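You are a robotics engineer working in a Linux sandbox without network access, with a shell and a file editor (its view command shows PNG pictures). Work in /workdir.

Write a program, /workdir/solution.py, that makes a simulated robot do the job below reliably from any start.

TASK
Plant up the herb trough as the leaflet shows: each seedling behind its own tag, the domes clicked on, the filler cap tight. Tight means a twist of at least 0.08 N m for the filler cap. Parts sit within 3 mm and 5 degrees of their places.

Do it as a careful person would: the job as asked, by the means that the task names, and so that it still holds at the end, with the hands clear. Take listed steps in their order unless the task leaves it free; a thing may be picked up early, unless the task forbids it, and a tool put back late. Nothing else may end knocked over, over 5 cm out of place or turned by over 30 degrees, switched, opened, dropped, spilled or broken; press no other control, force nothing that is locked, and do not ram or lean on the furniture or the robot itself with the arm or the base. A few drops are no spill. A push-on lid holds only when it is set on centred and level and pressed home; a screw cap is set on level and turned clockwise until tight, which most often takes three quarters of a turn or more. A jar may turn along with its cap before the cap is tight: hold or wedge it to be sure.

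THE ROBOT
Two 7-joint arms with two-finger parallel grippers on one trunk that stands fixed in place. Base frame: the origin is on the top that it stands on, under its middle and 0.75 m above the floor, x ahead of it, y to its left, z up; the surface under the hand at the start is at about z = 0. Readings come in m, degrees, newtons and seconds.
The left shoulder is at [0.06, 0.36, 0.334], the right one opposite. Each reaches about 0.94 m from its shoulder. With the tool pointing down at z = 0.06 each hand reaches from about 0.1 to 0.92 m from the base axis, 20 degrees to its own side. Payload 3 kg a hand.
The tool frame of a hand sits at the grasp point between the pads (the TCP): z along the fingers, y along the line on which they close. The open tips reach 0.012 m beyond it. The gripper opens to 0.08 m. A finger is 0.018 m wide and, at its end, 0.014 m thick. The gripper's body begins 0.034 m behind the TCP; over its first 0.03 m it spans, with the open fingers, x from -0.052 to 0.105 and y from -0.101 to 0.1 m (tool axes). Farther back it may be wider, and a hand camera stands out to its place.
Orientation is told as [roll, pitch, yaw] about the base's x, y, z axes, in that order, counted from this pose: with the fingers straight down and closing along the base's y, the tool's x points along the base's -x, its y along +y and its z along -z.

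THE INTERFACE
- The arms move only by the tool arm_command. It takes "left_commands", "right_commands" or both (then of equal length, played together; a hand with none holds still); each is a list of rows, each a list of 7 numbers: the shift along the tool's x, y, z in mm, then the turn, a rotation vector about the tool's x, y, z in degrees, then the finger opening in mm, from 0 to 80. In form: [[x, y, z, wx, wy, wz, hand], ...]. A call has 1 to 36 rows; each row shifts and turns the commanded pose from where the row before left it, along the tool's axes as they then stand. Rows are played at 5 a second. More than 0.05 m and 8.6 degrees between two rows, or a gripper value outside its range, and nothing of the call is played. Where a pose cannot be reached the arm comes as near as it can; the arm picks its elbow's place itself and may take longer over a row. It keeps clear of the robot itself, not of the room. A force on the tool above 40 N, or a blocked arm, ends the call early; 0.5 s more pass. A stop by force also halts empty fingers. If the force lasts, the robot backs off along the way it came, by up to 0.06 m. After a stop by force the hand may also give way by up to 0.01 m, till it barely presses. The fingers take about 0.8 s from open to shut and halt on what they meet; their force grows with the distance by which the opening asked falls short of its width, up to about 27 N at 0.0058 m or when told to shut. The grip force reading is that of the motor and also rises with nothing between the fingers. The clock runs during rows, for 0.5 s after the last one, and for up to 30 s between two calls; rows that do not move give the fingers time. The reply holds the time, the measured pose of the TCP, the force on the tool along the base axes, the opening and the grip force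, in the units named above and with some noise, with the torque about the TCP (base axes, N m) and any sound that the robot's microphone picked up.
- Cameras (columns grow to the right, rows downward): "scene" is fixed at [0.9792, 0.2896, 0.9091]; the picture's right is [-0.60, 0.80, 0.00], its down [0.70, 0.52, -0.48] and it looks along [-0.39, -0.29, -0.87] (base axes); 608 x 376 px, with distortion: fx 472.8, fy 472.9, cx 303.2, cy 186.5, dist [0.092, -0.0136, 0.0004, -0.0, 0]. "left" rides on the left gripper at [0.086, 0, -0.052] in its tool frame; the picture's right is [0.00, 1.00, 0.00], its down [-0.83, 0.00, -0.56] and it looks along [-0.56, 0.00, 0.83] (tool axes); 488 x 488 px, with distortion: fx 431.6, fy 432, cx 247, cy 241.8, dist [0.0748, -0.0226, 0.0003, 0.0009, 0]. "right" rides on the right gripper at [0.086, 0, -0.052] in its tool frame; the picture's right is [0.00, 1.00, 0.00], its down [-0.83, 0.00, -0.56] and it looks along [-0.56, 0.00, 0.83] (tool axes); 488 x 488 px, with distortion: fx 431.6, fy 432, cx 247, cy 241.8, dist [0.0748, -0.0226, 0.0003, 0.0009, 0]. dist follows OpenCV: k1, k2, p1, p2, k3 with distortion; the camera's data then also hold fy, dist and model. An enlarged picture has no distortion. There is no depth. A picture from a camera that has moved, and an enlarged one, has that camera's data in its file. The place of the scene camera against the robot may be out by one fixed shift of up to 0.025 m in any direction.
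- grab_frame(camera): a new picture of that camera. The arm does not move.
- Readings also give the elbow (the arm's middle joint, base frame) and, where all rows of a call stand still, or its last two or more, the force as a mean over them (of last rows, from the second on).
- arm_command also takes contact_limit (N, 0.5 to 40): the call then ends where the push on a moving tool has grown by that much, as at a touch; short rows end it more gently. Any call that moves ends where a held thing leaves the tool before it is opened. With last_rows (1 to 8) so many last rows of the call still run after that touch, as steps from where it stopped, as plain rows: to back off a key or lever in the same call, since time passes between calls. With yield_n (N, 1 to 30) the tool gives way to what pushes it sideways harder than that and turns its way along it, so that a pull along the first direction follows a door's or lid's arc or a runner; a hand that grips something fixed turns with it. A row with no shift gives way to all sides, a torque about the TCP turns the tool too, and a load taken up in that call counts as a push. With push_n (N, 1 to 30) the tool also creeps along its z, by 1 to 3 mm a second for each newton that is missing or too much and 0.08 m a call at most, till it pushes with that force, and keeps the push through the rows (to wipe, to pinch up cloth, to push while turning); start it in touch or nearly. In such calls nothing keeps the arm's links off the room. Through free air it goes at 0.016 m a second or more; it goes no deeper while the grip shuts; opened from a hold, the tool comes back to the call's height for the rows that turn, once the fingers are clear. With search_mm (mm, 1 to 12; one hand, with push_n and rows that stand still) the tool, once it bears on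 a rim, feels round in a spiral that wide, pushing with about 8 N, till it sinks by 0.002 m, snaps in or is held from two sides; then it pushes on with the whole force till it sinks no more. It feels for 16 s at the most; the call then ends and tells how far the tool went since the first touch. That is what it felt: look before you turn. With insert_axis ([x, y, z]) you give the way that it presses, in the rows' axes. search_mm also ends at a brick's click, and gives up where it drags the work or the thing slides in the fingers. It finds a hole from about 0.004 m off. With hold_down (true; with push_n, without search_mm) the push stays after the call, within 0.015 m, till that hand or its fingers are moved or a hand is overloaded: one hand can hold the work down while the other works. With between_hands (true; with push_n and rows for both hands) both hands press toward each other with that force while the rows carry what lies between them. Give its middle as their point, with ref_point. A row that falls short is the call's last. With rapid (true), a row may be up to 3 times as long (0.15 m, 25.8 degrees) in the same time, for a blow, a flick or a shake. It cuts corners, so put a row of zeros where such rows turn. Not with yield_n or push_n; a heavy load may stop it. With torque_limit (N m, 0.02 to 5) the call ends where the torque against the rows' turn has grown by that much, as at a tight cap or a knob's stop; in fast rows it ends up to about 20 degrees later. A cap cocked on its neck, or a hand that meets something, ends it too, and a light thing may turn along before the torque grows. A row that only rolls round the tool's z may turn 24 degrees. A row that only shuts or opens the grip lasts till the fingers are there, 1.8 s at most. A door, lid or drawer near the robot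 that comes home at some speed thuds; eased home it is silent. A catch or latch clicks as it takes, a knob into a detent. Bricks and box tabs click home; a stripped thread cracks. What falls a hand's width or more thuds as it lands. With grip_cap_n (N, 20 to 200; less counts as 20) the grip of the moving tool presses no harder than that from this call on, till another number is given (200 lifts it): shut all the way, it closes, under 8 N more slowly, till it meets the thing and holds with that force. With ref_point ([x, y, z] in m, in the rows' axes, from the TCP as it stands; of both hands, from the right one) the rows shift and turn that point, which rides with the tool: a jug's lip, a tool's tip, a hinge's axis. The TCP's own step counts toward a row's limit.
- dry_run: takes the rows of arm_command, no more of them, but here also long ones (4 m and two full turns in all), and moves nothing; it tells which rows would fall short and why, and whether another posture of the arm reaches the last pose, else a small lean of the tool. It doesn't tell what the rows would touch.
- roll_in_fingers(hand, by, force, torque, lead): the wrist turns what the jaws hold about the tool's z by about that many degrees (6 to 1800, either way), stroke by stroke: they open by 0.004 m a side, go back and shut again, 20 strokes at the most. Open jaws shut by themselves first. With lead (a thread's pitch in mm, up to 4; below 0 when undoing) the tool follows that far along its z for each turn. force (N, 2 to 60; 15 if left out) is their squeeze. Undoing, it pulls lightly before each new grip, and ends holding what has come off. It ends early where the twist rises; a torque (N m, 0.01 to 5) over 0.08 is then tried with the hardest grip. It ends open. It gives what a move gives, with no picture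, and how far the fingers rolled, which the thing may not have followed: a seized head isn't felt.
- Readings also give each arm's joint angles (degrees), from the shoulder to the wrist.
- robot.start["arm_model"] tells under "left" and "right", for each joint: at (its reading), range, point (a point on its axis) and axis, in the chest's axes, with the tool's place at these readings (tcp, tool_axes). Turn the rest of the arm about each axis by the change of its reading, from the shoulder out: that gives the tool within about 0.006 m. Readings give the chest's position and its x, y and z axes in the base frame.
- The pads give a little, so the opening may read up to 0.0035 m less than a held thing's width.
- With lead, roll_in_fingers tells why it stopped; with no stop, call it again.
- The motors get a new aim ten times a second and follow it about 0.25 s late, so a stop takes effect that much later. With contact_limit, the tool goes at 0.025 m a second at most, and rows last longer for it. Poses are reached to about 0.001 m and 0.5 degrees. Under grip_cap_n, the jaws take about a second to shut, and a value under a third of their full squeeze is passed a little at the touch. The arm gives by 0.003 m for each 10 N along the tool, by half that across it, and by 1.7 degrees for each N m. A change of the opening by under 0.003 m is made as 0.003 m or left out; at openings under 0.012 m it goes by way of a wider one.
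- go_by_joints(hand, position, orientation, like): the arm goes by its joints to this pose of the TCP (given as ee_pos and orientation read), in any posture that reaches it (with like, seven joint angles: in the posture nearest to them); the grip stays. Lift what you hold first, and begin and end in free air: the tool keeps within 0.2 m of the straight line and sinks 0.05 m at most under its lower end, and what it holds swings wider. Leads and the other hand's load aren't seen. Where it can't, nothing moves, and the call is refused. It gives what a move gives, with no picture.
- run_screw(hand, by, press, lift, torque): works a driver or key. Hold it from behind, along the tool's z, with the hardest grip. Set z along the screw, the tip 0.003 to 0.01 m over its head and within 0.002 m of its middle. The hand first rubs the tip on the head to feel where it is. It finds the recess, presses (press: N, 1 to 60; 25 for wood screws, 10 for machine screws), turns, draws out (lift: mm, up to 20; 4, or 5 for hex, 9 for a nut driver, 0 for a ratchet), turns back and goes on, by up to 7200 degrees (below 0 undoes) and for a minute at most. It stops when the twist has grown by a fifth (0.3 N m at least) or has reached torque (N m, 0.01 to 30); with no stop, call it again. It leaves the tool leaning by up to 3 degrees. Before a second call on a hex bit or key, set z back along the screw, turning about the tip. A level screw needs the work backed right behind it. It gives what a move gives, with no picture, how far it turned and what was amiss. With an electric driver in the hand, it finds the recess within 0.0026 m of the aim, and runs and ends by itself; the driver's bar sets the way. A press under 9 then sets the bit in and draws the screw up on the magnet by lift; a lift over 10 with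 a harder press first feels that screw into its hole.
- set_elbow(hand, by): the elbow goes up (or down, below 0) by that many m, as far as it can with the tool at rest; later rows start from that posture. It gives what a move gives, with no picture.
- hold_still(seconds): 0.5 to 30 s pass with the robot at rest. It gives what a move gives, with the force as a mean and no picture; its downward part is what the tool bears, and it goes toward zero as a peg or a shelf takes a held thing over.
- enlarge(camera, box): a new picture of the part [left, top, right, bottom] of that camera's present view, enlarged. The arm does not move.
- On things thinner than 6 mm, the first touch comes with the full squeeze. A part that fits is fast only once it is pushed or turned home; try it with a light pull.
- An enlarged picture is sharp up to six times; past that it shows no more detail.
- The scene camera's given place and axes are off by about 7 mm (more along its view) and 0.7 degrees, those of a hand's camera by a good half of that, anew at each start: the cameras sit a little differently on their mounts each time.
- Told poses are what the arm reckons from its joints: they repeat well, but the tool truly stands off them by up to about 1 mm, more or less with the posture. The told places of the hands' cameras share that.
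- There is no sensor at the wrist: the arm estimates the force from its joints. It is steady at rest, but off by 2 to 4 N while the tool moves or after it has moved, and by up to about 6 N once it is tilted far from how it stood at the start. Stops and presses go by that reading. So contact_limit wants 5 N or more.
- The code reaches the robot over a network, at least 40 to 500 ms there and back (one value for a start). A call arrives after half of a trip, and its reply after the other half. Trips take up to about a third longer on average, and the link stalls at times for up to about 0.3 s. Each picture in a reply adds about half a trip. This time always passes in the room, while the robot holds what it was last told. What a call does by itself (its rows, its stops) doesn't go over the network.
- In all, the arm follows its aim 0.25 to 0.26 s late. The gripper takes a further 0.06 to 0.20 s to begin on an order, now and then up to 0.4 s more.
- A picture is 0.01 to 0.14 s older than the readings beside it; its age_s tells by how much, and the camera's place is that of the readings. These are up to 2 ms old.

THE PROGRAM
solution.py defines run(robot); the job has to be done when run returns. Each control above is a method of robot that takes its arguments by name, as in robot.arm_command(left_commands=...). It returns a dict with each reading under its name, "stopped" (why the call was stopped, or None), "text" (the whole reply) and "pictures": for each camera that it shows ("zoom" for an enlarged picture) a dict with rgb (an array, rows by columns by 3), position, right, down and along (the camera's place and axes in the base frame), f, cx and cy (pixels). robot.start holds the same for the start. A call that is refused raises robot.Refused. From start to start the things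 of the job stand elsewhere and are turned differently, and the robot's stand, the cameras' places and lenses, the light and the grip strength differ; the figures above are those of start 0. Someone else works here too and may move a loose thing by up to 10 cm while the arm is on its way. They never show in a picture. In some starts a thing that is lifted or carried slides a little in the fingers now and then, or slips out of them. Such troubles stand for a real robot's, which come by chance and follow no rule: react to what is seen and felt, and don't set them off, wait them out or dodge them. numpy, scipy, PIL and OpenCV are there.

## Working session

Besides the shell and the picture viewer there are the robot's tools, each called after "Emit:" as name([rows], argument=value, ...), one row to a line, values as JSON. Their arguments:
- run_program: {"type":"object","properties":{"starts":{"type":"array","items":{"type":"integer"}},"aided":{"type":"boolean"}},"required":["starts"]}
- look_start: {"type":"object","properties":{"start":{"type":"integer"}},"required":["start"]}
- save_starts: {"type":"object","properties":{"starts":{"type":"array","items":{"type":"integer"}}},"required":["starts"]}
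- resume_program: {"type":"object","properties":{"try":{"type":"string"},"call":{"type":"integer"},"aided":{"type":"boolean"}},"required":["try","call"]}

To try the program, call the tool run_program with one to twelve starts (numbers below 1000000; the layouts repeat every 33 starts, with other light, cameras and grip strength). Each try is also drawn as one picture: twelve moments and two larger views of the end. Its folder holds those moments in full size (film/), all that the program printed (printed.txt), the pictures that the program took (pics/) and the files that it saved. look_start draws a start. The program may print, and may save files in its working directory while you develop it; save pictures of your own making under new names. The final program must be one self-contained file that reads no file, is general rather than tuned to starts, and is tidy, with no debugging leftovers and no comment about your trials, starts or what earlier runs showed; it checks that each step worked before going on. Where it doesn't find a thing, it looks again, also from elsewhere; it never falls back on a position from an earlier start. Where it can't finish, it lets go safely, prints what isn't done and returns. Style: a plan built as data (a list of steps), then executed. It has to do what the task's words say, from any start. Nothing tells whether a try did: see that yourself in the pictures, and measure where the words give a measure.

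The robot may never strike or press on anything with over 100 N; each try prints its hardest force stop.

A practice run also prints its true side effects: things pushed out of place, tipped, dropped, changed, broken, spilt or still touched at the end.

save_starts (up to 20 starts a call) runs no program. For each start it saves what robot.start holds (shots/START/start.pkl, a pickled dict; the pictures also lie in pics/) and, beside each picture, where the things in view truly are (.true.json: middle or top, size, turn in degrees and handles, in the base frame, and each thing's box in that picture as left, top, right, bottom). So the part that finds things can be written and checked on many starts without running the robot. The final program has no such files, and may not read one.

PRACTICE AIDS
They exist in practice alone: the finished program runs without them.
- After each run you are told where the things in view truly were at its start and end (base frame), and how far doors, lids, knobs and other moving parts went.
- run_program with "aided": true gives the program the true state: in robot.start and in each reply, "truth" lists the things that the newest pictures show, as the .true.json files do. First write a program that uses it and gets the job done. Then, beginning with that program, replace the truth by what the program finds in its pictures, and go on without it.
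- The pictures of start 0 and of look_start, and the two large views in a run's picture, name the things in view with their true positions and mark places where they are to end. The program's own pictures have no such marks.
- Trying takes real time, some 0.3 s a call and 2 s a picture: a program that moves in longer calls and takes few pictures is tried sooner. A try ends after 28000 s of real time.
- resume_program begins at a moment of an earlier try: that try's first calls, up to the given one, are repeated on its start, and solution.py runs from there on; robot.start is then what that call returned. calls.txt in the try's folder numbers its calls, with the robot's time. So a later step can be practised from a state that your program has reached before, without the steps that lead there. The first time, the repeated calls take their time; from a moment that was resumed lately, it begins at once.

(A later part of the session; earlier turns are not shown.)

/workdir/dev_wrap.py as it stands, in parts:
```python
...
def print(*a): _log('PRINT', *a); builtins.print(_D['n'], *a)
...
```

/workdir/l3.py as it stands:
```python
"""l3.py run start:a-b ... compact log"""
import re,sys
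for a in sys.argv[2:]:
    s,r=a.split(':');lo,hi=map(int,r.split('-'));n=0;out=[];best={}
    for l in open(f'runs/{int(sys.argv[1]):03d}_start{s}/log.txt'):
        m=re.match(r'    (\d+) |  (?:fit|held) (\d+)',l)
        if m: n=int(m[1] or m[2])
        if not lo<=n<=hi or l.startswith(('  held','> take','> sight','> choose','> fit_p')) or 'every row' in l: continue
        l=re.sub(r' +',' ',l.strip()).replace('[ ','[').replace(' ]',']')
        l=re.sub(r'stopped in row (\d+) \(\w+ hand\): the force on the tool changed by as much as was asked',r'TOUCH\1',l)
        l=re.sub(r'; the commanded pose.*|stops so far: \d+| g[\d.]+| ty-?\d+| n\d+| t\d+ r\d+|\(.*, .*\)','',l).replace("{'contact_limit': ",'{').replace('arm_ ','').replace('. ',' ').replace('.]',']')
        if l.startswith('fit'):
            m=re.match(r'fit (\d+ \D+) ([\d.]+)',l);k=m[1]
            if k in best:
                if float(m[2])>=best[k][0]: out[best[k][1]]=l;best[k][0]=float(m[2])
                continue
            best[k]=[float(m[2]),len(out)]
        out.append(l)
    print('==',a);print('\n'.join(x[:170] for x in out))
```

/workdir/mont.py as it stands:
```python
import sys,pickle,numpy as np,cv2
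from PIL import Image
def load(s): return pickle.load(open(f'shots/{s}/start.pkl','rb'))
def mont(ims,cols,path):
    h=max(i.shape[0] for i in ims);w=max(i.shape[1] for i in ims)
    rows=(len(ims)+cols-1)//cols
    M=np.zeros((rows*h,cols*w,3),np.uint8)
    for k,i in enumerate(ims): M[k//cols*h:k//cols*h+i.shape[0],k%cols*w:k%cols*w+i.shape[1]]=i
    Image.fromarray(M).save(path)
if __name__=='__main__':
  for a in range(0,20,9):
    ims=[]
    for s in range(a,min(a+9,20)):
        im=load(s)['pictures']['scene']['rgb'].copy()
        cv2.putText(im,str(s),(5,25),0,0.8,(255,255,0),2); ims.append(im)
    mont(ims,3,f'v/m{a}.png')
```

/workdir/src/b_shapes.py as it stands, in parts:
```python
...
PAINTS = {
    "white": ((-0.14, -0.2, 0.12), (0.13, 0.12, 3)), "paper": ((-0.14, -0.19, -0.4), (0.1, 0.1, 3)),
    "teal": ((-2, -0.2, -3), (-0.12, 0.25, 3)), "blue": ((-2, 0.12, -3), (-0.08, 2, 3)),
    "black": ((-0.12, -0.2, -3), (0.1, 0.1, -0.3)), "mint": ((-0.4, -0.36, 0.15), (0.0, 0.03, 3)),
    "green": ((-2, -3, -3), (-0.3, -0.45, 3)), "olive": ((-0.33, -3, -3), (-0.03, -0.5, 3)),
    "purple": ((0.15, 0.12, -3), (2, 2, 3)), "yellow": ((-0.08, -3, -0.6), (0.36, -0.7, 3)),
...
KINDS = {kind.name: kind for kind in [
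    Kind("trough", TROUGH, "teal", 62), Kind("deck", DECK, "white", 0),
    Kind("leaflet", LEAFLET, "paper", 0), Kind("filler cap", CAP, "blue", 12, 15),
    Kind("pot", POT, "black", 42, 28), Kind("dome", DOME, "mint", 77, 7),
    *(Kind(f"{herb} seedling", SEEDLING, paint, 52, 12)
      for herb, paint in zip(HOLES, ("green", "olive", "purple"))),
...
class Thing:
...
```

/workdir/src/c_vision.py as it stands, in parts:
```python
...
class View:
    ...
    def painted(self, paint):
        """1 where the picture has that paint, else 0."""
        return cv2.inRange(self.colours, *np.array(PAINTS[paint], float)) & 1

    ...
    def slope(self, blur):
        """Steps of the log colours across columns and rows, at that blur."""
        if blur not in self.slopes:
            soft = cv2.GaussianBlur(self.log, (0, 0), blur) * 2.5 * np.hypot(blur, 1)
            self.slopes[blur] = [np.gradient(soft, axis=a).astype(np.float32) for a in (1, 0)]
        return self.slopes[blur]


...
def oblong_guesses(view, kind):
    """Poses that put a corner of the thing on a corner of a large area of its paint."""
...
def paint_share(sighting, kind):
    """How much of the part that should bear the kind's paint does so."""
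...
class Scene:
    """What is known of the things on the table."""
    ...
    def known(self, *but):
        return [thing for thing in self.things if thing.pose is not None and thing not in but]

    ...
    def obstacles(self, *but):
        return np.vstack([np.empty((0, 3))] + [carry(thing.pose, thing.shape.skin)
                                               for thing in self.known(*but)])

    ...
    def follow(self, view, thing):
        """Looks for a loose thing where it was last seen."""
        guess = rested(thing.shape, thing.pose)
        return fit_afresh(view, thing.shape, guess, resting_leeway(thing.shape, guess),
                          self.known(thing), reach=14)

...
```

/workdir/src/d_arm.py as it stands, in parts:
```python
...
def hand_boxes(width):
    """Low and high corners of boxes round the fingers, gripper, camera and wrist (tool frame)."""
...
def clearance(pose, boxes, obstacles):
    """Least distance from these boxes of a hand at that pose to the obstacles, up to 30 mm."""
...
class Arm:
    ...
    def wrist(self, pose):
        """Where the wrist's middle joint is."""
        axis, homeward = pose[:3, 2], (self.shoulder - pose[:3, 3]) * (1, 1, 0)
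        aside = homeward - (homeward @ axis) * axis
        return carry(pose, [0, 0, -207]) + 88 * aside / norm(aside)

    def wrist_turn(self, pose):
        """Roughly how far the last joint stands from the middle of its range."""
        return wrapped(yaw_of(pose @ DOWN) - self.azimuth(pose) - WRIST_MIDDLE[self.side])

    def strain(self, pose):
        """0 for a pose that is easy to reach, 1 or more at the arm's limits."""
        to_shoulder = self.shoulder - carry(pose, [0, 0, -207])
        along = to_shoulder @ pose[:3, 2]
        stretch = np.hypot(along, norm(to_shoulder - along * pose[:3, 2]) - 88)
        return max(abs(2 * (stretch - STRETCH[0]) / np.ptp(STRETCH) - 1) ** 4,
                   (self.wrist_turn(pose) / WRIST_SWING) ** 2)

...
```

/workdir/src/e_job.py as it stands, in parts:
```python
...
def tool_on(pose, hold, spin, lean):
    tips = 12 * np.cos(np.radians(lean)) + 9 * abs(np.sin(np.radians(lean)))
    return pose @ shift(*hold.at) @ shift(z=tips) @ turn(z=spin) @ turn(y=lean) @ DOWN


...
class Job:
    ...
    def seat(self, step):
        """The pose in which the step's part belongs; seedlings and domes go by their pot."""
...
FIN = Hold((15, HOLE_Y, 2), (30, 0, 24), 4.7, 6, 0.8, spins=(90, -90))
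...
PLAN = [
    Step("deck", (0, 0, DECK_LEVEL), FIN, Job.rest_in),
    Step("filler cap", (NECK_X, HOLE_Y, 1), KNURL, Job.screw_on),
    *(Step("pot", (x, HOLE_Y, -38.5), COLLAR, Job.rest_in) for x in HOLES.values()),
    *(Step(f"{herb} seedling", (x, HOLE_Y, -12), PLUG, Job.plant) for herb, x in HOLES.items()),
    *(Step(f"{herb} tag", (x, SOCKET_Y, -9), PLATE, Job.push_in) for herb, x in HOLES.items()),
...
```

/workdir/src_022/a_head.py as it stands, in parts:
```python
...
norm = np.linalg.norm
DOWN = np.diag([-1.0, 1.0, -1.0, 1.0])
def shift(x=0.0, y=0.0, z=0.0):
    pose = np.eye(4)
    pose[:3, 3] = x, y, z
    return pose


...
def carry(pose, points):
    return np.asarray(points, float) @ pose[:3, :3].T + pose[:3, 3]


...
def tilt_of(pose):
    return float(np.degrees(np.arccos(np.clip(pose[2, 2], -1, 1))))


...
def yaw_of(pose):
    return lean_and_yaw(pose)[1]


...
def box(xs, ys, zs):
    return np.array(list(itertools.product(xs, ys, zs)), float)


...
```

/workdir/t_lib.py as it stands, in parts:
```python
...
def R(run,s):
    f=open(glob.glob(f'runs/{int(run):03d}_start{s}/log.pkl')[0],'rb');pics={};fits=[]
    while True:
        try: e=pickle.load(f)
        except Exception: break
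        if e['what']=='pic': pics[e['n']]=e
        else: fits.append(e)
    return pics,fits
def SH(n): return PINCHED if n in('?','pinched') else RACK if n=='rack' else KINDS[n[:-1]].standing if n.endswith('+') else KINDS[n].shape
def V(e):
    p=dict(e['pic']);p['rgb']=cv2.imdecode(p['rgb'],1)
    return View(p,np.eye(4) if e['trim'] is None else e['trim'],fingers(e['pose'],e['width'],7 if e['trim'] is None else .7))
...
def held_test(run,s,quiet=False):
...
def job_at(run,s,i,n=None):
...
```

View /workdir/runs/025_start0/film.png

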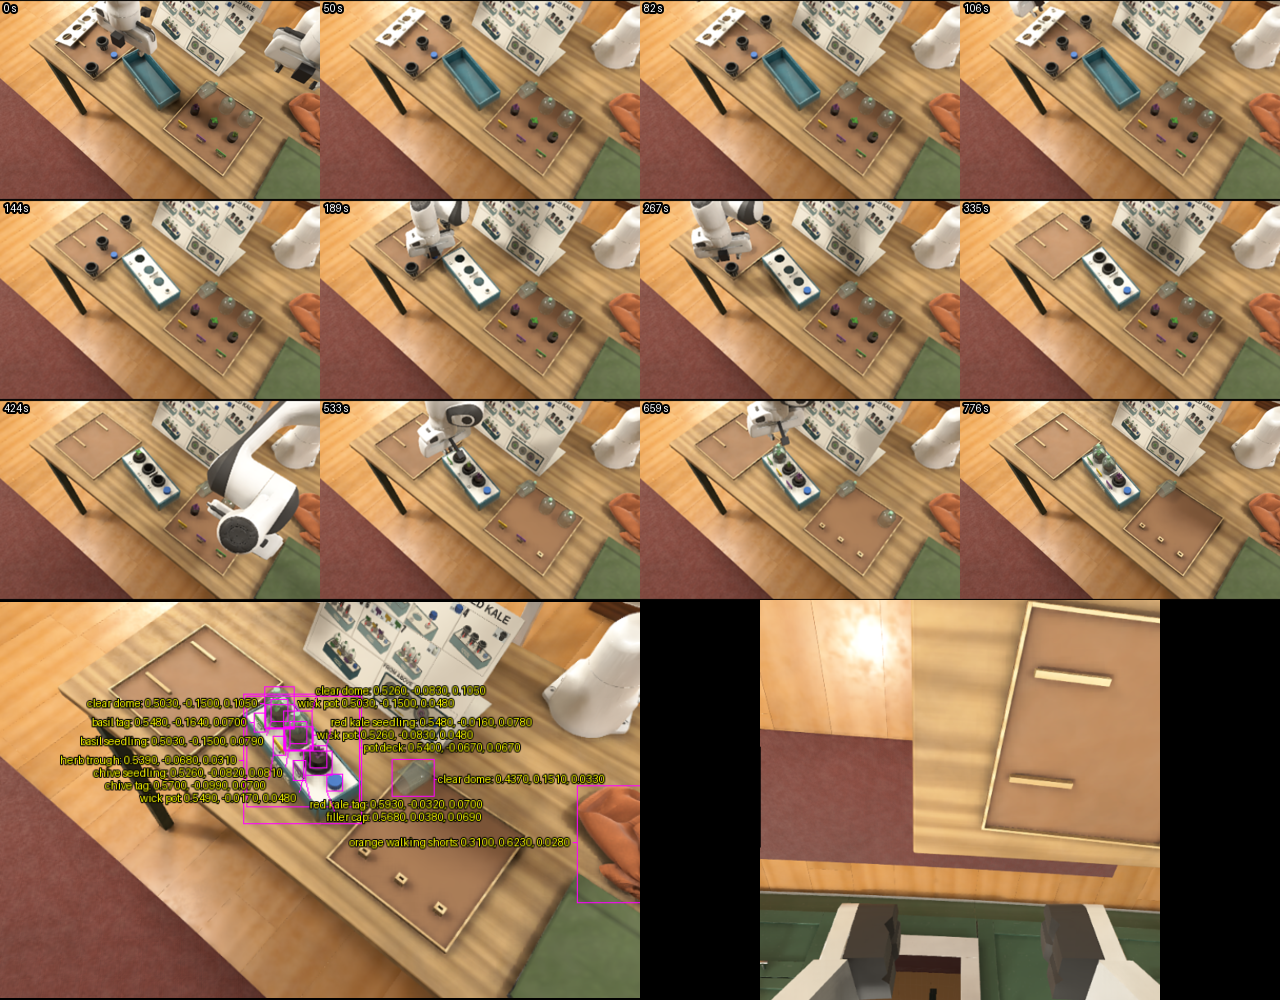

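```bash
cd /workdir && grep -n "stopped" runs/025_start*/log.txt | grep -v "as much as was asked\|torque asked\|left the tool" | cut -c1-260; python l3.py 25 2:28-33 13:20-25 11:343-356; grep -h "contact_limit': 34\|push_n': 30" runs/025_start{2,10}/log.txt | cut -c1-200
```

```text
runs/025_start10/log.txt:715:    361 arm_ l 6  [549.6 -45.8 145.6] [  0.   -0.4 -92.5] F [ 0.1 -0.8  0.4] w12.6 g32.6 stops so far: 1, the hardest at 42 N | stopped in row 2 (left hand): the force on the tool passed its limit at 42 N (the readings are from aft
runs/025_start2/log.txt:638:    318 arm_ r 5  [496.1 -97.4 145.2] [ 0.1 -0.5 82.7] F [ 1.4 -0.2 -0.6] w13.0 g33.6 stops so far: 1, the hardest at 40 N | stopped in row 2 (right hand): the force on the tool passed its limit at 40 N (the readings are from after 
== 2:28-33
28 r 33 [458.8 -318.7 162.3] [-0.1 -0.4 -59.7] F [2.1 -1 0.6] w79.9
fit 29 deck 1.00 0.85 [477.7 -360.9 26.5] y-83.0 l[-0 -2.3] d [0 0 -0] ERR [4.4 0.1 9.5] tt2
30 r 22 [460.5 -362 275.8] [0.1 19.9 15.5] F [-0.3 -0.3 -2.2] w79.9
fit 31 deck 1.00 1.00 [477.2 -355.4 25.9] y-83.1 l[0.7 -2.1] d [0 -0 0] ERR [4 5.5 8.9] tt2
trims [None, ]
32 r 17 [529.8 29.3 295.1] [0.3 33.8 39.7] F [1.6 -3.3 -1] w79.9
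PRINT deck: the deck is out of reach
> recover deck
== 13:20-25
20 r 33 [541.1 -607.8 157] [-0.1 0 -91] F [-0.9 -0.4 -1.4] w79.9
fit 21 deck 1.00 0.85 [538.6 -650.5 20] y-178.6 l[0 0.1] d [-0 0 0] ERR [-1.3 0.5 2] tt0
22 r 22 [518.9 -644.7 271.4] [-0.1 19.8 -16.6] F [0.6 -1.4 -2.1] w79.9
fit 23 deck 1.00 1.00 [539.3 -651.2 20.1] y-178.6 l[0.1 0.1] d [-0 -0 0] ERR [-0.7 -0.2 2.1] tt0
trims [None, ]
24 r 18 [590.5 -223.4 292.6] [-0.3 34.1 14.1] F [-0.1 -2.1 -1.1] w79.9
PRINT deck: the deck is out of reach
> recover deck
== 11:343-356
343 l 29 [495.1 -165.3 223.7] [-0.3 0.2 -128.4] F [1.1 1.6 0.3] w12.9
fit 344 dome 0.89 0.59 [495.7 -164.8 140] y-128.4 l[0 -0.3] d [0.1 0 0] ERR [1.5 2.2 -0.5] tt0
fit 344 deck 1.00 0.17 [514.4 -75.5 60.2] y81.2 l[-0.1 0] d [-0.9 0.9 -0.1] ERR [0.4 0.5 0.2] tt0
fit 344 pot 1.00 0.56 [492.7 -164.3 21.7] y81.0 l[-0 0] d [0.3 -0.5 -0] ERR [0.7 0.7 0.2] tt0
345 l 3 [493.2 -163.6 204.7] [-0.6 -0.2 -128.9] F [1.6 1.1 1.5] w12.9
fit 346 dome 0.87 0.59 [493.1 -163.5 121.4] y-128.9 l[-0.2 0.1] d [0 -0 0] ERR [1.2 1.6 -0.1] tt0
fit 346 deck 1.00 0.17 [514.4 -75.4 60.3] y81.2 l[-0.1 0] d [0 0 0.1] ERR [0.4 0.6 0.3] tt0
fit 346 pot 1.00 0.51 [492.8 -164.2 21.7] y81.1 l[-0 0.1] d [-0 0.1 -0] ERR [0.8 0.9 0.2] tt0
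347 l 11 {7} [492.4 -165.6 161.8] [-0.5 -0.2 -128.9] F [0.6 1.4 1.3] w12.9
348 l 18 {6} [492.6 -166.5 157.4] [-0.6 -0.2 -128.9] F [0.8 1 1.3] w12.9 TOUCH10
PRINT dome: the dome did not go down into its seat
349 l 5 [492.5 -165.7 219.9] [-0.6 -0.2 -128.9] F [-0.1 1.1 0.2] w12.9
> set_in left dome
350 l 4 [492.7 -164.9 224.4] [-0.3 0.2 -128.9] F [0.9 1.5 1.2] w12.9
fit 351 dome 0.88 0.58 [493.3 -164.1 140.8] y-128.9 l[0.1 -0.2] d [-0.1 0.2 0.1] ERR [1.1 0.9 0.3] tt1
fit 351 deck 1.00 0.17 [514.2 -75.7 60.3] y81.2 l[-0.1 0] d [-0.2 -0.2 0.1] ERR [0.2 0.3 0.3] tt0
fit 351 pot 1.00 0.58 [492.6 -164.4 21.8] y81.1 l[-0.1 0.1] d [0 0 -0] ERR [0.6 0.6 0.3] tt0
352 l 2 [492.4 -164.6 205.1] [-0.6 -0.2 -128.9] F [0.6 1.8 0.7] w12.9
fit 353 dome 0.88 0.58 [492.7 -164.1 121.7] y-128.9 l[-0 0.2] d [0 0.1 0] ERR [1.9 1.9 0.2] tt1
fit 353 deck 1.00 0.17 [514.5 -75.5 60.3] y81.2 l[-0.1 0] d [0.3 0.2 0] ERR [0.5 0.5 0.3] tt0
fit 353 pot 1.00 0.51 [492.8 -164.2 21.8] y81.1 l[-0.1 0.1] d [-0.1 -0 -0] ERR [0.9 0.8 0.3] tt0
354 l 11 {7} [492.2 -164.8 162.9] [-0.6 -0.2 -128.9] F [0 1.9 -0.3] w12.9
355 l 18 {6} [492.3 -164.8 148.9] [-0.3 0.2 -128.9] F [-0.5 2 1] w12.9 TOUCH17
356 l 8 {'push_n': 30, 'yield_n': 2} [493.1 -163.9 145.5] [0 -0.2 -129.2] F [-1.4 3 29.4] w12.9 heard: snap
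    317 arm_ r 8 {'push_n': 30, 'yield_n': 2} [496.5 -97.7 145.2] [ 0.2 -0.5 82.7] F [ 2.8 -0.4 27. ] w13.0 g33.2 heard: snap
    342 arm_ l 8 {'push_n': 30, 'yield_n': 2} [487.5 -27.4 145.6] [  0.3  -0.4 -82.7] F [ 0.7  3.  29.5] w12.5 g32.5 heard: snap | stops so far: 1, the hardest at 40 N
    369 arm_ l 8 {'push_n': 30, 'yield_n': 2} [479.3  42.4 145.7] [  0.3   0.  -82.8] F [-1.9  1.8 30.8] w13.0 g32.9 heard: snap | stops so far: 1, the hardest at 40 N
    310 arm_ r 8 {'push_n': 30, 'yield_n': 2} [ 543.8 -185.6  145. ] [-0.1 -0.6 72.8] F [-0.3  0.9 29.1] w13.0 g33.2 heard: snap
    335 arm_ l 8 {'push_n': 30, 'yield_n': 2} [ 547.6 -114.5  145.5] [   0.4   -0.1 -107.9] F [-1.5  0.  30.3] w13.0 g32.9 heard: snap
    360 arm_ l 8 {'push_n': 30, 'yield_n': 2} [550.  -46.3 145.5] [  0.   -0.5 -92.5] F [ 1.9  0.2 30.7] w12.6 g32.9 heard: snap
```

```bash
cd /workdir && cat > t17.py <<'E'
from t_lib import *
for s,n in ((2,34),(13,26)):
    job=job_at(25,s,0,n);sc=job.scene;th=sc.deck
    around=sc.obstacles(th)
    print(s,[(t.kind.name,t.pose[:3,3].round().tolist(),round(yaw_of(t.pose))) for t in sc.known()][:8])
    arm=job.arms['right']
    for pose in (th.pose,job.seat(PLAN[0])):
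        for spin in (90,-90):
                tool=tool_on(pose,FIN,spin,0)
                boxes=hand_boxes(34)
                print(arm.side,spin,'tilt %.0f strain %.2f turn %.0f low %.0f room %.0f wz %.0f wd %.0f'%(tilt_of(tool@DOWN),arm.strain(tool),arm.wrist_turn(tool),min(carry(tool, box(*np.transpose(each)))[:, 2].min() for each in boxes),min(clearance(shift(z=up) @ tool, boxes, around) for up in (0, 25, 55)),arm.wrist(tool)[2],norm(around - arm.wrist(tool), axis=1).min()))
E
python t17.py; python l3.py 25 2:33-42
```

```text
2 [('trough', [494.0, -6.0, 0.0], 97), ('deck', [473.0, -361.0, 19.0], -83), ('leaflet', [192.0, -30.0, -0.0], 97), ('filler cap', [562.0, -193.0, 8.0], -11), ('pot', [375.0, -124.0, 3.0], 0), ('pot', [571.0, -263.0, 6.0], 5), ('pot', [687.0, -272.0, 11.0], 0), ('dome', [396.0, 300.0, 2.0], 0)]
right 90 tilt 2 strain 0.09 turn -36 low 20 room 30 wz 237 wd 201
right -90 tilt 2 strain 0.93 turn 144 low 20 room 30 wz 237 wd 201
right 90 tilt 0 strain 0.46 turn 101 low 62 room -0 wz 281 wd 215
right -90 tilt 0 strain 0.27 turn -79 low 62 room -0 wz 281 wd 215
13 [('trough', [551.0, -233.0, 0.0], 99), ('deck', [539.0, -650.0, 18.0], -178), ('leaflet', [259.0, -263.0, 0.0], -94), ('filler cap', [557.0, -441.0, 6.0], -1), ('pot', [554.0, -508.0, 4.0], -1), ('pot', [438.0, -480.0, 5.0], 2), ('pot', [666.0, -445.0, 5.0], 1), ('dome', [464.0, 87.0, 5.0], 4)]
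right 90 tilt 0 strain 0.45 turn -101 low 20 room 28 wz 240 wd 212
right -90 tilt 0 strain 0.28 turn 79 low 20 room 30 wz 240 wd 212
right 90 tilt 0 strain 0.73 turn 128 low 62 room -0 wz 281 wd 188
right -90 tilt 0 strain 0.12 turn -52 low 62 room -0 wz 281 wd 188
== 2:33-42
34 r 4 [527.3 20.7 294.3] [-0.5 34.1 38.8] F [-0.7 1.7 -0.6] w79.9
36 r 17 [516 -361.5 288.4] [0.3 34.2 -0.1] F [1.5 1.4 0.7] w79.9
38 r 17 [527 20.2 293.7] [0.3 33.9 39.5] F [1.2 -0.9 -0.2] w79.9
> pick right deck
42 r 19 [482.2 -375.8 89.1] [0 -1.8 7.5] F [1.2 -0.2 0] w30.0
```

```bash
cd /workdir && cat runs/029_start1/solution.py | tail -28; for s in 1 9 15; do cat runs/029_start$s/printed.txt | cut -c1-330; done
```

```text
        shares = np.linspace(0, 1, 36)
        sizes = np.minimum(1.3 * shares, 5 * (1 - shares))
        self.play([self.pose @ shift(size * reach * np.cos(angle), size * reach * np.sin(angle))
                   @ turn(z=size * swing * np.sin(0.6 * angle))
                   for size, angle in zip(sizes, 7 * np.pi * shares)], push_n=force)

    def grip(self, opening):
        self.opening = float(opening)
        self.play([self.pose] * 3)
        if self.stopped:
            self.play([self.pose] * 3)
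def run(robot):
    arm=Arm(robot,'left');S={t['name']:np.array(t['centre'])*1000 for t in robot.start['truth'] if 'seedling' in t['name']}
    def fm(r): arm.read(r);return f"{r['left_grip_width']*1000:.1f}/{r['left_grip_force']:.0f}"+('!' if r['stopped'] else '')
    def go(op,n=1,d=(0,0,0),**k): arm.opening=op;return fm(robot.arm_command(left_commands=[[*d,0,0,0,op]]*n,**k))
    def z(): return [(round(t['centre'][2]*1000-c[2]-arm.pose[2,3]+z0),t['tilt']) for t in robot.grab_frame(camera='left')['truth'] if t['name']==name][0]
    go(50,grip_cap_n=20)
    for (name,c),(a,b) in zip(S.items(),((32.5,30),(32.3,30.5),(32.15,31))):
        P=shift(c[0],c[1],45.5)@turn(z=-40)@DOWN
        arm.opening=50;arm.move(at_height(arm.pose,200),at_height(P,200),P);z0=arm.pose[2,3];out=[]
        for i in range(4): go(36);out.append(go(a))
        out.append(go(a,5,(0,0,-2)))
        if z()[0]>-5:
            out.append(fm(robot.arm_command(left_commands=[[x,0,0,0,0,0,a] for x in (8,-16,16,-16,8)])));out.append(z());robot.hold_still(seconds=15)
        out.append(z());go(a,5,(0,0,2));out.append(f'|| {b}:')
        for i in range(6): go(36);out.append(go(b)+'>'+go(b,4))
        print(name[:3],a,*out);go(50)
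    arm.move(at_height(arm.pose,200))
bas 32.5 32.8/0 32.8/0 30.6/1 32.4/1 32.4/0 32.4/0 (0, 0) (0, 0) || 30: 29.9/1!>29.9/2 30.6/1>30.2/1 29.2/14>30.2/0! 30.6/2>30.6/1 30.2/2>30.2/1! 30.6/2>30.6/2
chi 32.3 30.6/2 32.4/1 32.8/1 30.6/1 33.5/0 (-10, 0) || 30.5: 31.0/2>31.0/1 30.2/2>30.2/2! 30.6/2>30.6/1! 31.0/2>31.0/1 30.6/2>30.2/1! 31.0/2>30.6/1!
red 32.15 32.4/0 30.2/2 30.2/1 32.4/2 32.4/2 32.4/2 (0, 0) (0, 0) || 31: 26.3/0!>31.7/2 31.3/2>31.3/2 29.9/2!>30.2/2 31.7/2>31.7/1 31.7/0>31.3/2 31.0/1>31.3/3
bas 32.5 32.6/1 33.0/0 33.0/0 33.0/0 33.0/0 (-10, 0) || 30: 29.6/2!>29.9/1 28.9/3>28.6/2 29.9/2!>29.9/2 28.9/3>28.6/1 28.9/2>28.6/2 30.3/2>29.9/1
chi 32.3 32.3/1 30.6/1 32.0/0 32.6/1 32.6/1 32.6/1 (0, 0) (0, 0) || 30.5: 29.6/2!>29.6/2 30.3/2!>30.3/2 30.9/3>30.6/2 29.6/2!>29.9/2 29.9/2!>29.9/1 30.3/2!>30.3/3
red 32.15 30.3/1 32.0/1 33.3/0 30.6/3 33.3/0 (-10, 0) || 31: 30.9/0>31.6/2 30.6/0>31.3/2 31.6/1>31.6/1 30.9/0>31.6/2 31.6/0>31.6/0 29.2/2>32.3/0
bas 32.5 32.2/0 32.2/0 32.5/1 32.8/0 32.8/0 32.8/0 (0, 0) (0, 0) || 30: 30.4/2>30.2/1 29.4/8>29.9/0! 30.2/1>29.9/1! 30.2/1>30.2/1 28.9/2>28.6/2 29.9/1>29.9/1!
chi 32.3 32.2/2 32.8/1 32.8/0 32.8/0 32.8/0 (-9, 0) || 30.5: 30.2/2!>30.2/2 30.7/2>30.7/2 25.0/2!>30.7/2 30.9/1>30.9/1 28.9/3>31.7/0 30.9/2>30.9/1
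red 32.15 32.2/1 32.5/1 30.7/3 30.4/2 33.3/0 (-11, 0) || 31: 30.2/2!>30.2/2 31.5/1>31.5/1 30.2/2!>30.2/2 28.6/4!>30.7/0 31.2/1>31.2/1 29.4/2>29.4/1
```

```bash
cd /workdir && for s in 18 19; do cat runs/029_start$s/printed.txt | cut -c1-100; done; cat runs/028_start13/printed.txt | cut -c1-260;  cat runs/027_start13/printed.txt | cut -c1-260; tail -12 runs/027_start13/solution.py
```

```text
bas 32.5 32.3/0 32.5/0 32.6/1 33.0/1 32.0/0 (-10, 2) || 30: 30.1/2>29.8/2! 30.4/2>30.2/1 29.9/3>29.6
chi 32.3 32.5/1 30.6/1 32.5/0 31.0/3 33.4/0 (-11, 0) || 30.5: 31.0/1>30.9/1 30.2/2!>30.2/2 30.7/2>30
red 32.15 30.6/2 30.6/2 30.6/2 30.6/2 30.4/2 30.4/2 (-1, 0) (-1, 0) || 31: 30.2/2!>30.2/2 25.4/13!>3
bas 32.5 32.3/0 32.5/1 32.8/0 30.5/1 33.6/0 (-10, 0) || 30: 30.4/2>30.2/2 30.8/2>25.1/12! 28.9/18>30
chi 32.3 32.6/0 30.5/2 30.7/2 32.8/1 32.8/1 32.8/1 (0, 0) (0, 0) || 30.5: 31.2/1>25.4/11! 30.2/8>30.
red 32.15 30.5/2 30.8/2 30.4/1 30.4/1 30.4/1 30.4/1 (0, 0) (0, 0) || 31: 29.8/4>30.6/0 31.0/1>31.0/0
32.6 32.5/0 32.6/1 [50] 32.6/1 [49]
32.3 32.8/1 32.8/1 [50] 32.8/1 [50]
32.0 33.2/0 33.2/0 [35] None [35]
36 32 30.5/3(1.0) 33.2/0 33.2/0 | 33.2/0(1.8) 33.2/0 33.2/0 | 32.1/2(1.4) 31.6/1 31.8/1 | 32.1/1(1.3) 32.1/1 32.1/1 | 32.2/1(1.2) 32.2/1 32.3/1
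36 31.6 31.5/2(0.9) 31.6/2 31.5/1 | 31.4/0(1.2) 31.6/1 31.8/2 | 29.8/2(1.2) 32.8/0 32.8/0 | 31.6/1(1.7) 31.6/1 31.8/1 | 31.4/0(1.7) 31.5/1 31.6/1
50 31 32.3/0(1.4) 32.3/0 32.3/0 | 31.5/2(1.4) 31.5/2 31.5/2 | 32.5/0(1.3) 32.5/0 32.5/0 | 29.7/2(1.7) 29.7/3 29.7/2 | 31.5/0(2.1) 30.7/0 31.4/2
36 31 29.4/2(1.2) 29.4/3 29.4/2 | 29.4/2(1.2) 29.4/2 29.4/2 | 29.4/3(1.2) 29.4/2 29.4/3 | 29.4/2(1.4) 29.4/3 29.4/2 | 29.5/3(0.9) 29.4/2 29.4/3
50 30 30.4/2(1.4) 30.2/3 30.2/2 | 29.8/0(2.3) 30.5/2 30.5/2 | 31.5/0(1.6) 31.5/0 31.5/0 | 31.5/0(1.6) 31.5/0 31.5/0 | 31.6/0(1.4) 31.6/0 31.6/0
36 30 30.2/2(1.0) 30.2/2 30.2/2 | 28.6/2(1.1) 28.6/2 28.6/2 | 30.2/2(1.0) 30.2/3 30.2/2 | 28.6/2(1.2) 28.6/2 28.6/2 | 30.2/3(1.0) 30.2/2 30.2/2
50 33 33.3/0(1.0) 33.3/0 33.3/0 33.3/0 | 33.3/0(1.0) 33.3/0 33.3/0 33.3/0 | 33.3/0(1.1) 33.3/0 33.3/0 33.3/0 | 33.3/0(1.2) 33.3/0 33.3/0 33.3/0 | 33.3/0(1.0) 33.3/0 33.3/0 33.3/0
50 32.3 32.5/0(1.3) 32.5/1 32.5/1 32.5/1 | 32.6/0(5.6) 32.8/0 32.8/1 32.8/0 | 32.1/0(1.5) 32.6/1 32.6/2 32.6/2 | 32.8/0(5.6) 32.8/0 32.8/0 32.8/0 | 32.8/1(5.6) 32.8/0 32.8/0 32.8/0
36 32.3 32.8/0(1.3) 32.8/0 32.8/0 32.8/0 | 32.8/0(1.2) 32.8/0 32.8/0 32.8/0 | 32.8/0(1.2) 32.8/0 32.8/0 32.8/0 | 32.8/0(1.2) 32.8/0 32.8/0 32.8/0 | 32.8/0(1.3) 32.8/0 32.8/0 32.8/0
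50 31.6 30.4/3(1.0) 30.1/2 30.1/2 30.1/1 | 31.5/1!1(1.2) 31.4/1 31.4/1 31.5/1 | 31.6/1(1.0) 31.8/2 31.8/1 31.8/1 | 30.1/2(1.2) 30.1/2 30.1/1 30.1/2 | 30.2/2(1.4) 30.1/2 30.1/2 30.1/2
36 31.6 31.5/1!1(1.1) 31.5/1 31.5/1 31.5/1 | 31.6/0(1.7) 31.8/9 31.9/1 31.6/0 | 26.5/14(0.8) 31.8/2 31.6/1 31.6/0 | 31.8/1(1.2) 31.8/1 31.6/0 31.6/0 | 32.1/0(1.7) 28.7/22 31.6/0 31.9/1
50 31 31.1/1(1.0) 31.1/1 31.4/1 31.2/2 | 29.7/2(1.0) 29.4/2 29.4/2 29.4/2 | 29.7/2(0.9) 29.4/2 29.4/2 29.4/2 | 30.0/3(1.0) 29.3/2 29.3/2 29.3/2 | 29.7/2(0.9) 29.4/2 29.4/2 29.4/2
36 31 29.7/4(0.9) 29.4/2 29.4/2 29.4/2 | 29.8/3(1.2) 29.4/2 29.4/1 29.4/2 | 29.5/2(1.2) 29.5/2 29.5/2 29.5/1 | 29.4/2(1.2) 29.4/2 29.4/2 29.4/2 | 29.5/2(1.2) 29.4/2 29.4/2 29.4/1
50 30 27.0/3!1(1.3) 30.7/1 30.0/1 30.0/1 | 28.6/2(1.4) 28.4/2 28.4/2 28.4/2 | 28.6/2(1.2) 28.6/2 28.6/2 28.6/2 | 29.8/1!1(1.2) 29.8/1 29.8/1 29.8/1 | 30.1/1(1.2) 30.1/2 30.1/2 30.1/1
36 30 28.6/2(1.2) 28.6/2 28.6/2 28.6/2 | 28.6/2(1.2) 28.6/2 28.6/2 28.6/2 | 30.0/1!1(1.1) 29.8/1 29.8/1 29.8/1 | 30.1/1(1.0) 30.2/1 30.1/1 30.1/1 | 28.6/2(1.2) 28.4/2 28.4/2 28.4/2
    def fm(r): return f"{r['right_grip_width']*1000:.1f}/{r['right_grip_force']:.0f}"+('!'+r['stopped'].split()[3] if r['stopped'] else '')
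    T=[robot.start['time']]
    def go(ops, **k):
        r=robot.arm_command(right_commands=[[0]*6+[o] for o in ops], **k);T.append(r['time']);return fm(r)
    for pre,op in VAR:
        out=[]
        for _ in range(5):
            go([pre])
            out.append(go([op])+'(%.1f) '%(T[-1]-T[-2])+' '.join(fm(robot.hold_still(seconds=.5)) for _ in range(2))+' '+go([op]*3))
        print(pre,op,' | '.join(out))
    go([50])
VAR=[(50,33),(50,32.3),(36,32.3),(50,31.6),(36,31.6),(50,31),(36,31),(50,30),(36,30)]
```

```bash
cd /workdir && cp -r src src_025 && cat > t18.py <<'E'
from t_lib import *
# trough paint share when laden; paint share of held seedlings; bare ground
for s,ns in ((14,(399,401,403,405)),(18,(192,194,196,198))):
    pics,fits=R(25,s);things=[Thing(KINDS[a],SH(b),p,st) for a,b,p,st in pics[ns[0]]['things'] if p is not None]
    for n in ns:
        v=V(pics[n]);sc=Scene();sc.things=things;sg=sc.follow(v,things[0])
        print(s,n,round(sg.score,2),round(sg.outline.seen,2),round(paint_share(sg,KINDS['trough']),3),sg.pose[:3,3]-things[0].pose[:3,3],len(list(oblong_guesses(v,KINDS['trough']))))
for s in (0,2,4,7,10,11,13,14,15,18,19):
    print(s,' '.join(f"{nm[0]}{sc:.2f}/{paint_share(sg,KINDS[nm]):.2f}" for n,nm,err,sc,sg in held_test(25,s) if 'seedl' in nm and sg))
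E
python t18.py
```

```text
14 399 0.96 0.84 0.095 [0.47 0.32 0.31] 0
14 401 0.92 0.65 0.125 [  8.25  -3.27 -14.5 ] 1
14 403 0.94 0.98 0.098 [ 0.31 -0.01  0.33] 1
14 405 0.97 0.94 0.103 [0.47 0.33 0.43] 1
18 192 0.86 0.89 0.099 [-0.03  0.46 -0.69] 1
18 194 0.87 0.87 0.117 [  6.69  -1.69 -14.83] 1
18 196 0.79 0.99 0.101 [ 1.21 -0.47 -4.91] 1
18 198 0.93 0.82 0.088 [-0.09  0.78  0.21] 0
0 b0.95/0.30 b0.96/0.31 b0.97/0.30 c1.00/0.55 c0.97/0.58 c0.92/0.58 r1.00/0.16 r0.89/0.16 r0.99/0.18
2 b0.99/0.31 b0.97/0.22 b1.00/0.21 c1.00/0.60 c0.99/0.57 c1.00/0.59 r1.00/0.17 r0.98/0.35 r0.96/0.34
4 b1.00/0.13 b1.00/0.12 b1.00/0.12 c1.00/0.57 c1.00/0.62 c0.98/0.60 r0.99/0.25 r0.91/0.24 r0.85/0.23Traceback (most recent call last):
  File "/workdir/t18.py", line 9, in <module>
    print(s,' '.join(f"{nm[0]}{sc:.2f}/{paint_share(sg,KINDS[nm]):.2f}" for n,nm,err,sc,sg in held_test(25,s) if 'seedl' in nm and sg))
                                                                                              ~~~~~~~~~^^^^^^
  File "/workdir/t_lib.py", line 89, in held_test
    if arm is None or arm.load.kind.name!=nm or f['n']-last>6: arm=types.SimpleNamespace(grasp=inv(e['pose'])@f['guess'],load=Thing(KINDS[nm],KINDS[nm].shape))
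                      ^^^^^^^^^^^^^
AttributeError: 'NoneType' object has no attribute 'kind'
```

```bash
cd /workdir && cat > t18.py <<'E'
from t_lib import *
ims=[]
for s in (0,2,4,7,10,11,12,13,14,15):
    pics,fits=R(25,s);ns=sorted(pics)
    for n in (ns[2],ns[4]) if s in(0,12,13,14,15) else (ns[1],):
        v=V(pics[n]);e=np.hypot(*v.slope(2)).max(axis=2)
        PAINTS['wood']=((0.03,-1.2,-0.5),(0.7,-0.1,0.6))
        bare=v.painted('wood')&(e<0.16)
        room=cv2.distanceTransform(np.pad(bare,1),cv2.DIST_L2,3)[1:-1,1:-1]*v.eye[2]/v.picture['f']
        im=v.picture['rgb'].copy();im[bare==0]//=3;im[room>32,2]=255;ims.append(cv2.resize(im,None,fx=.75,fy=.75,interpolation=cv2.INTER_AREA))
mont(ims,5,'v/a.png')
E
python t18.py
```

```text
(no output)
```

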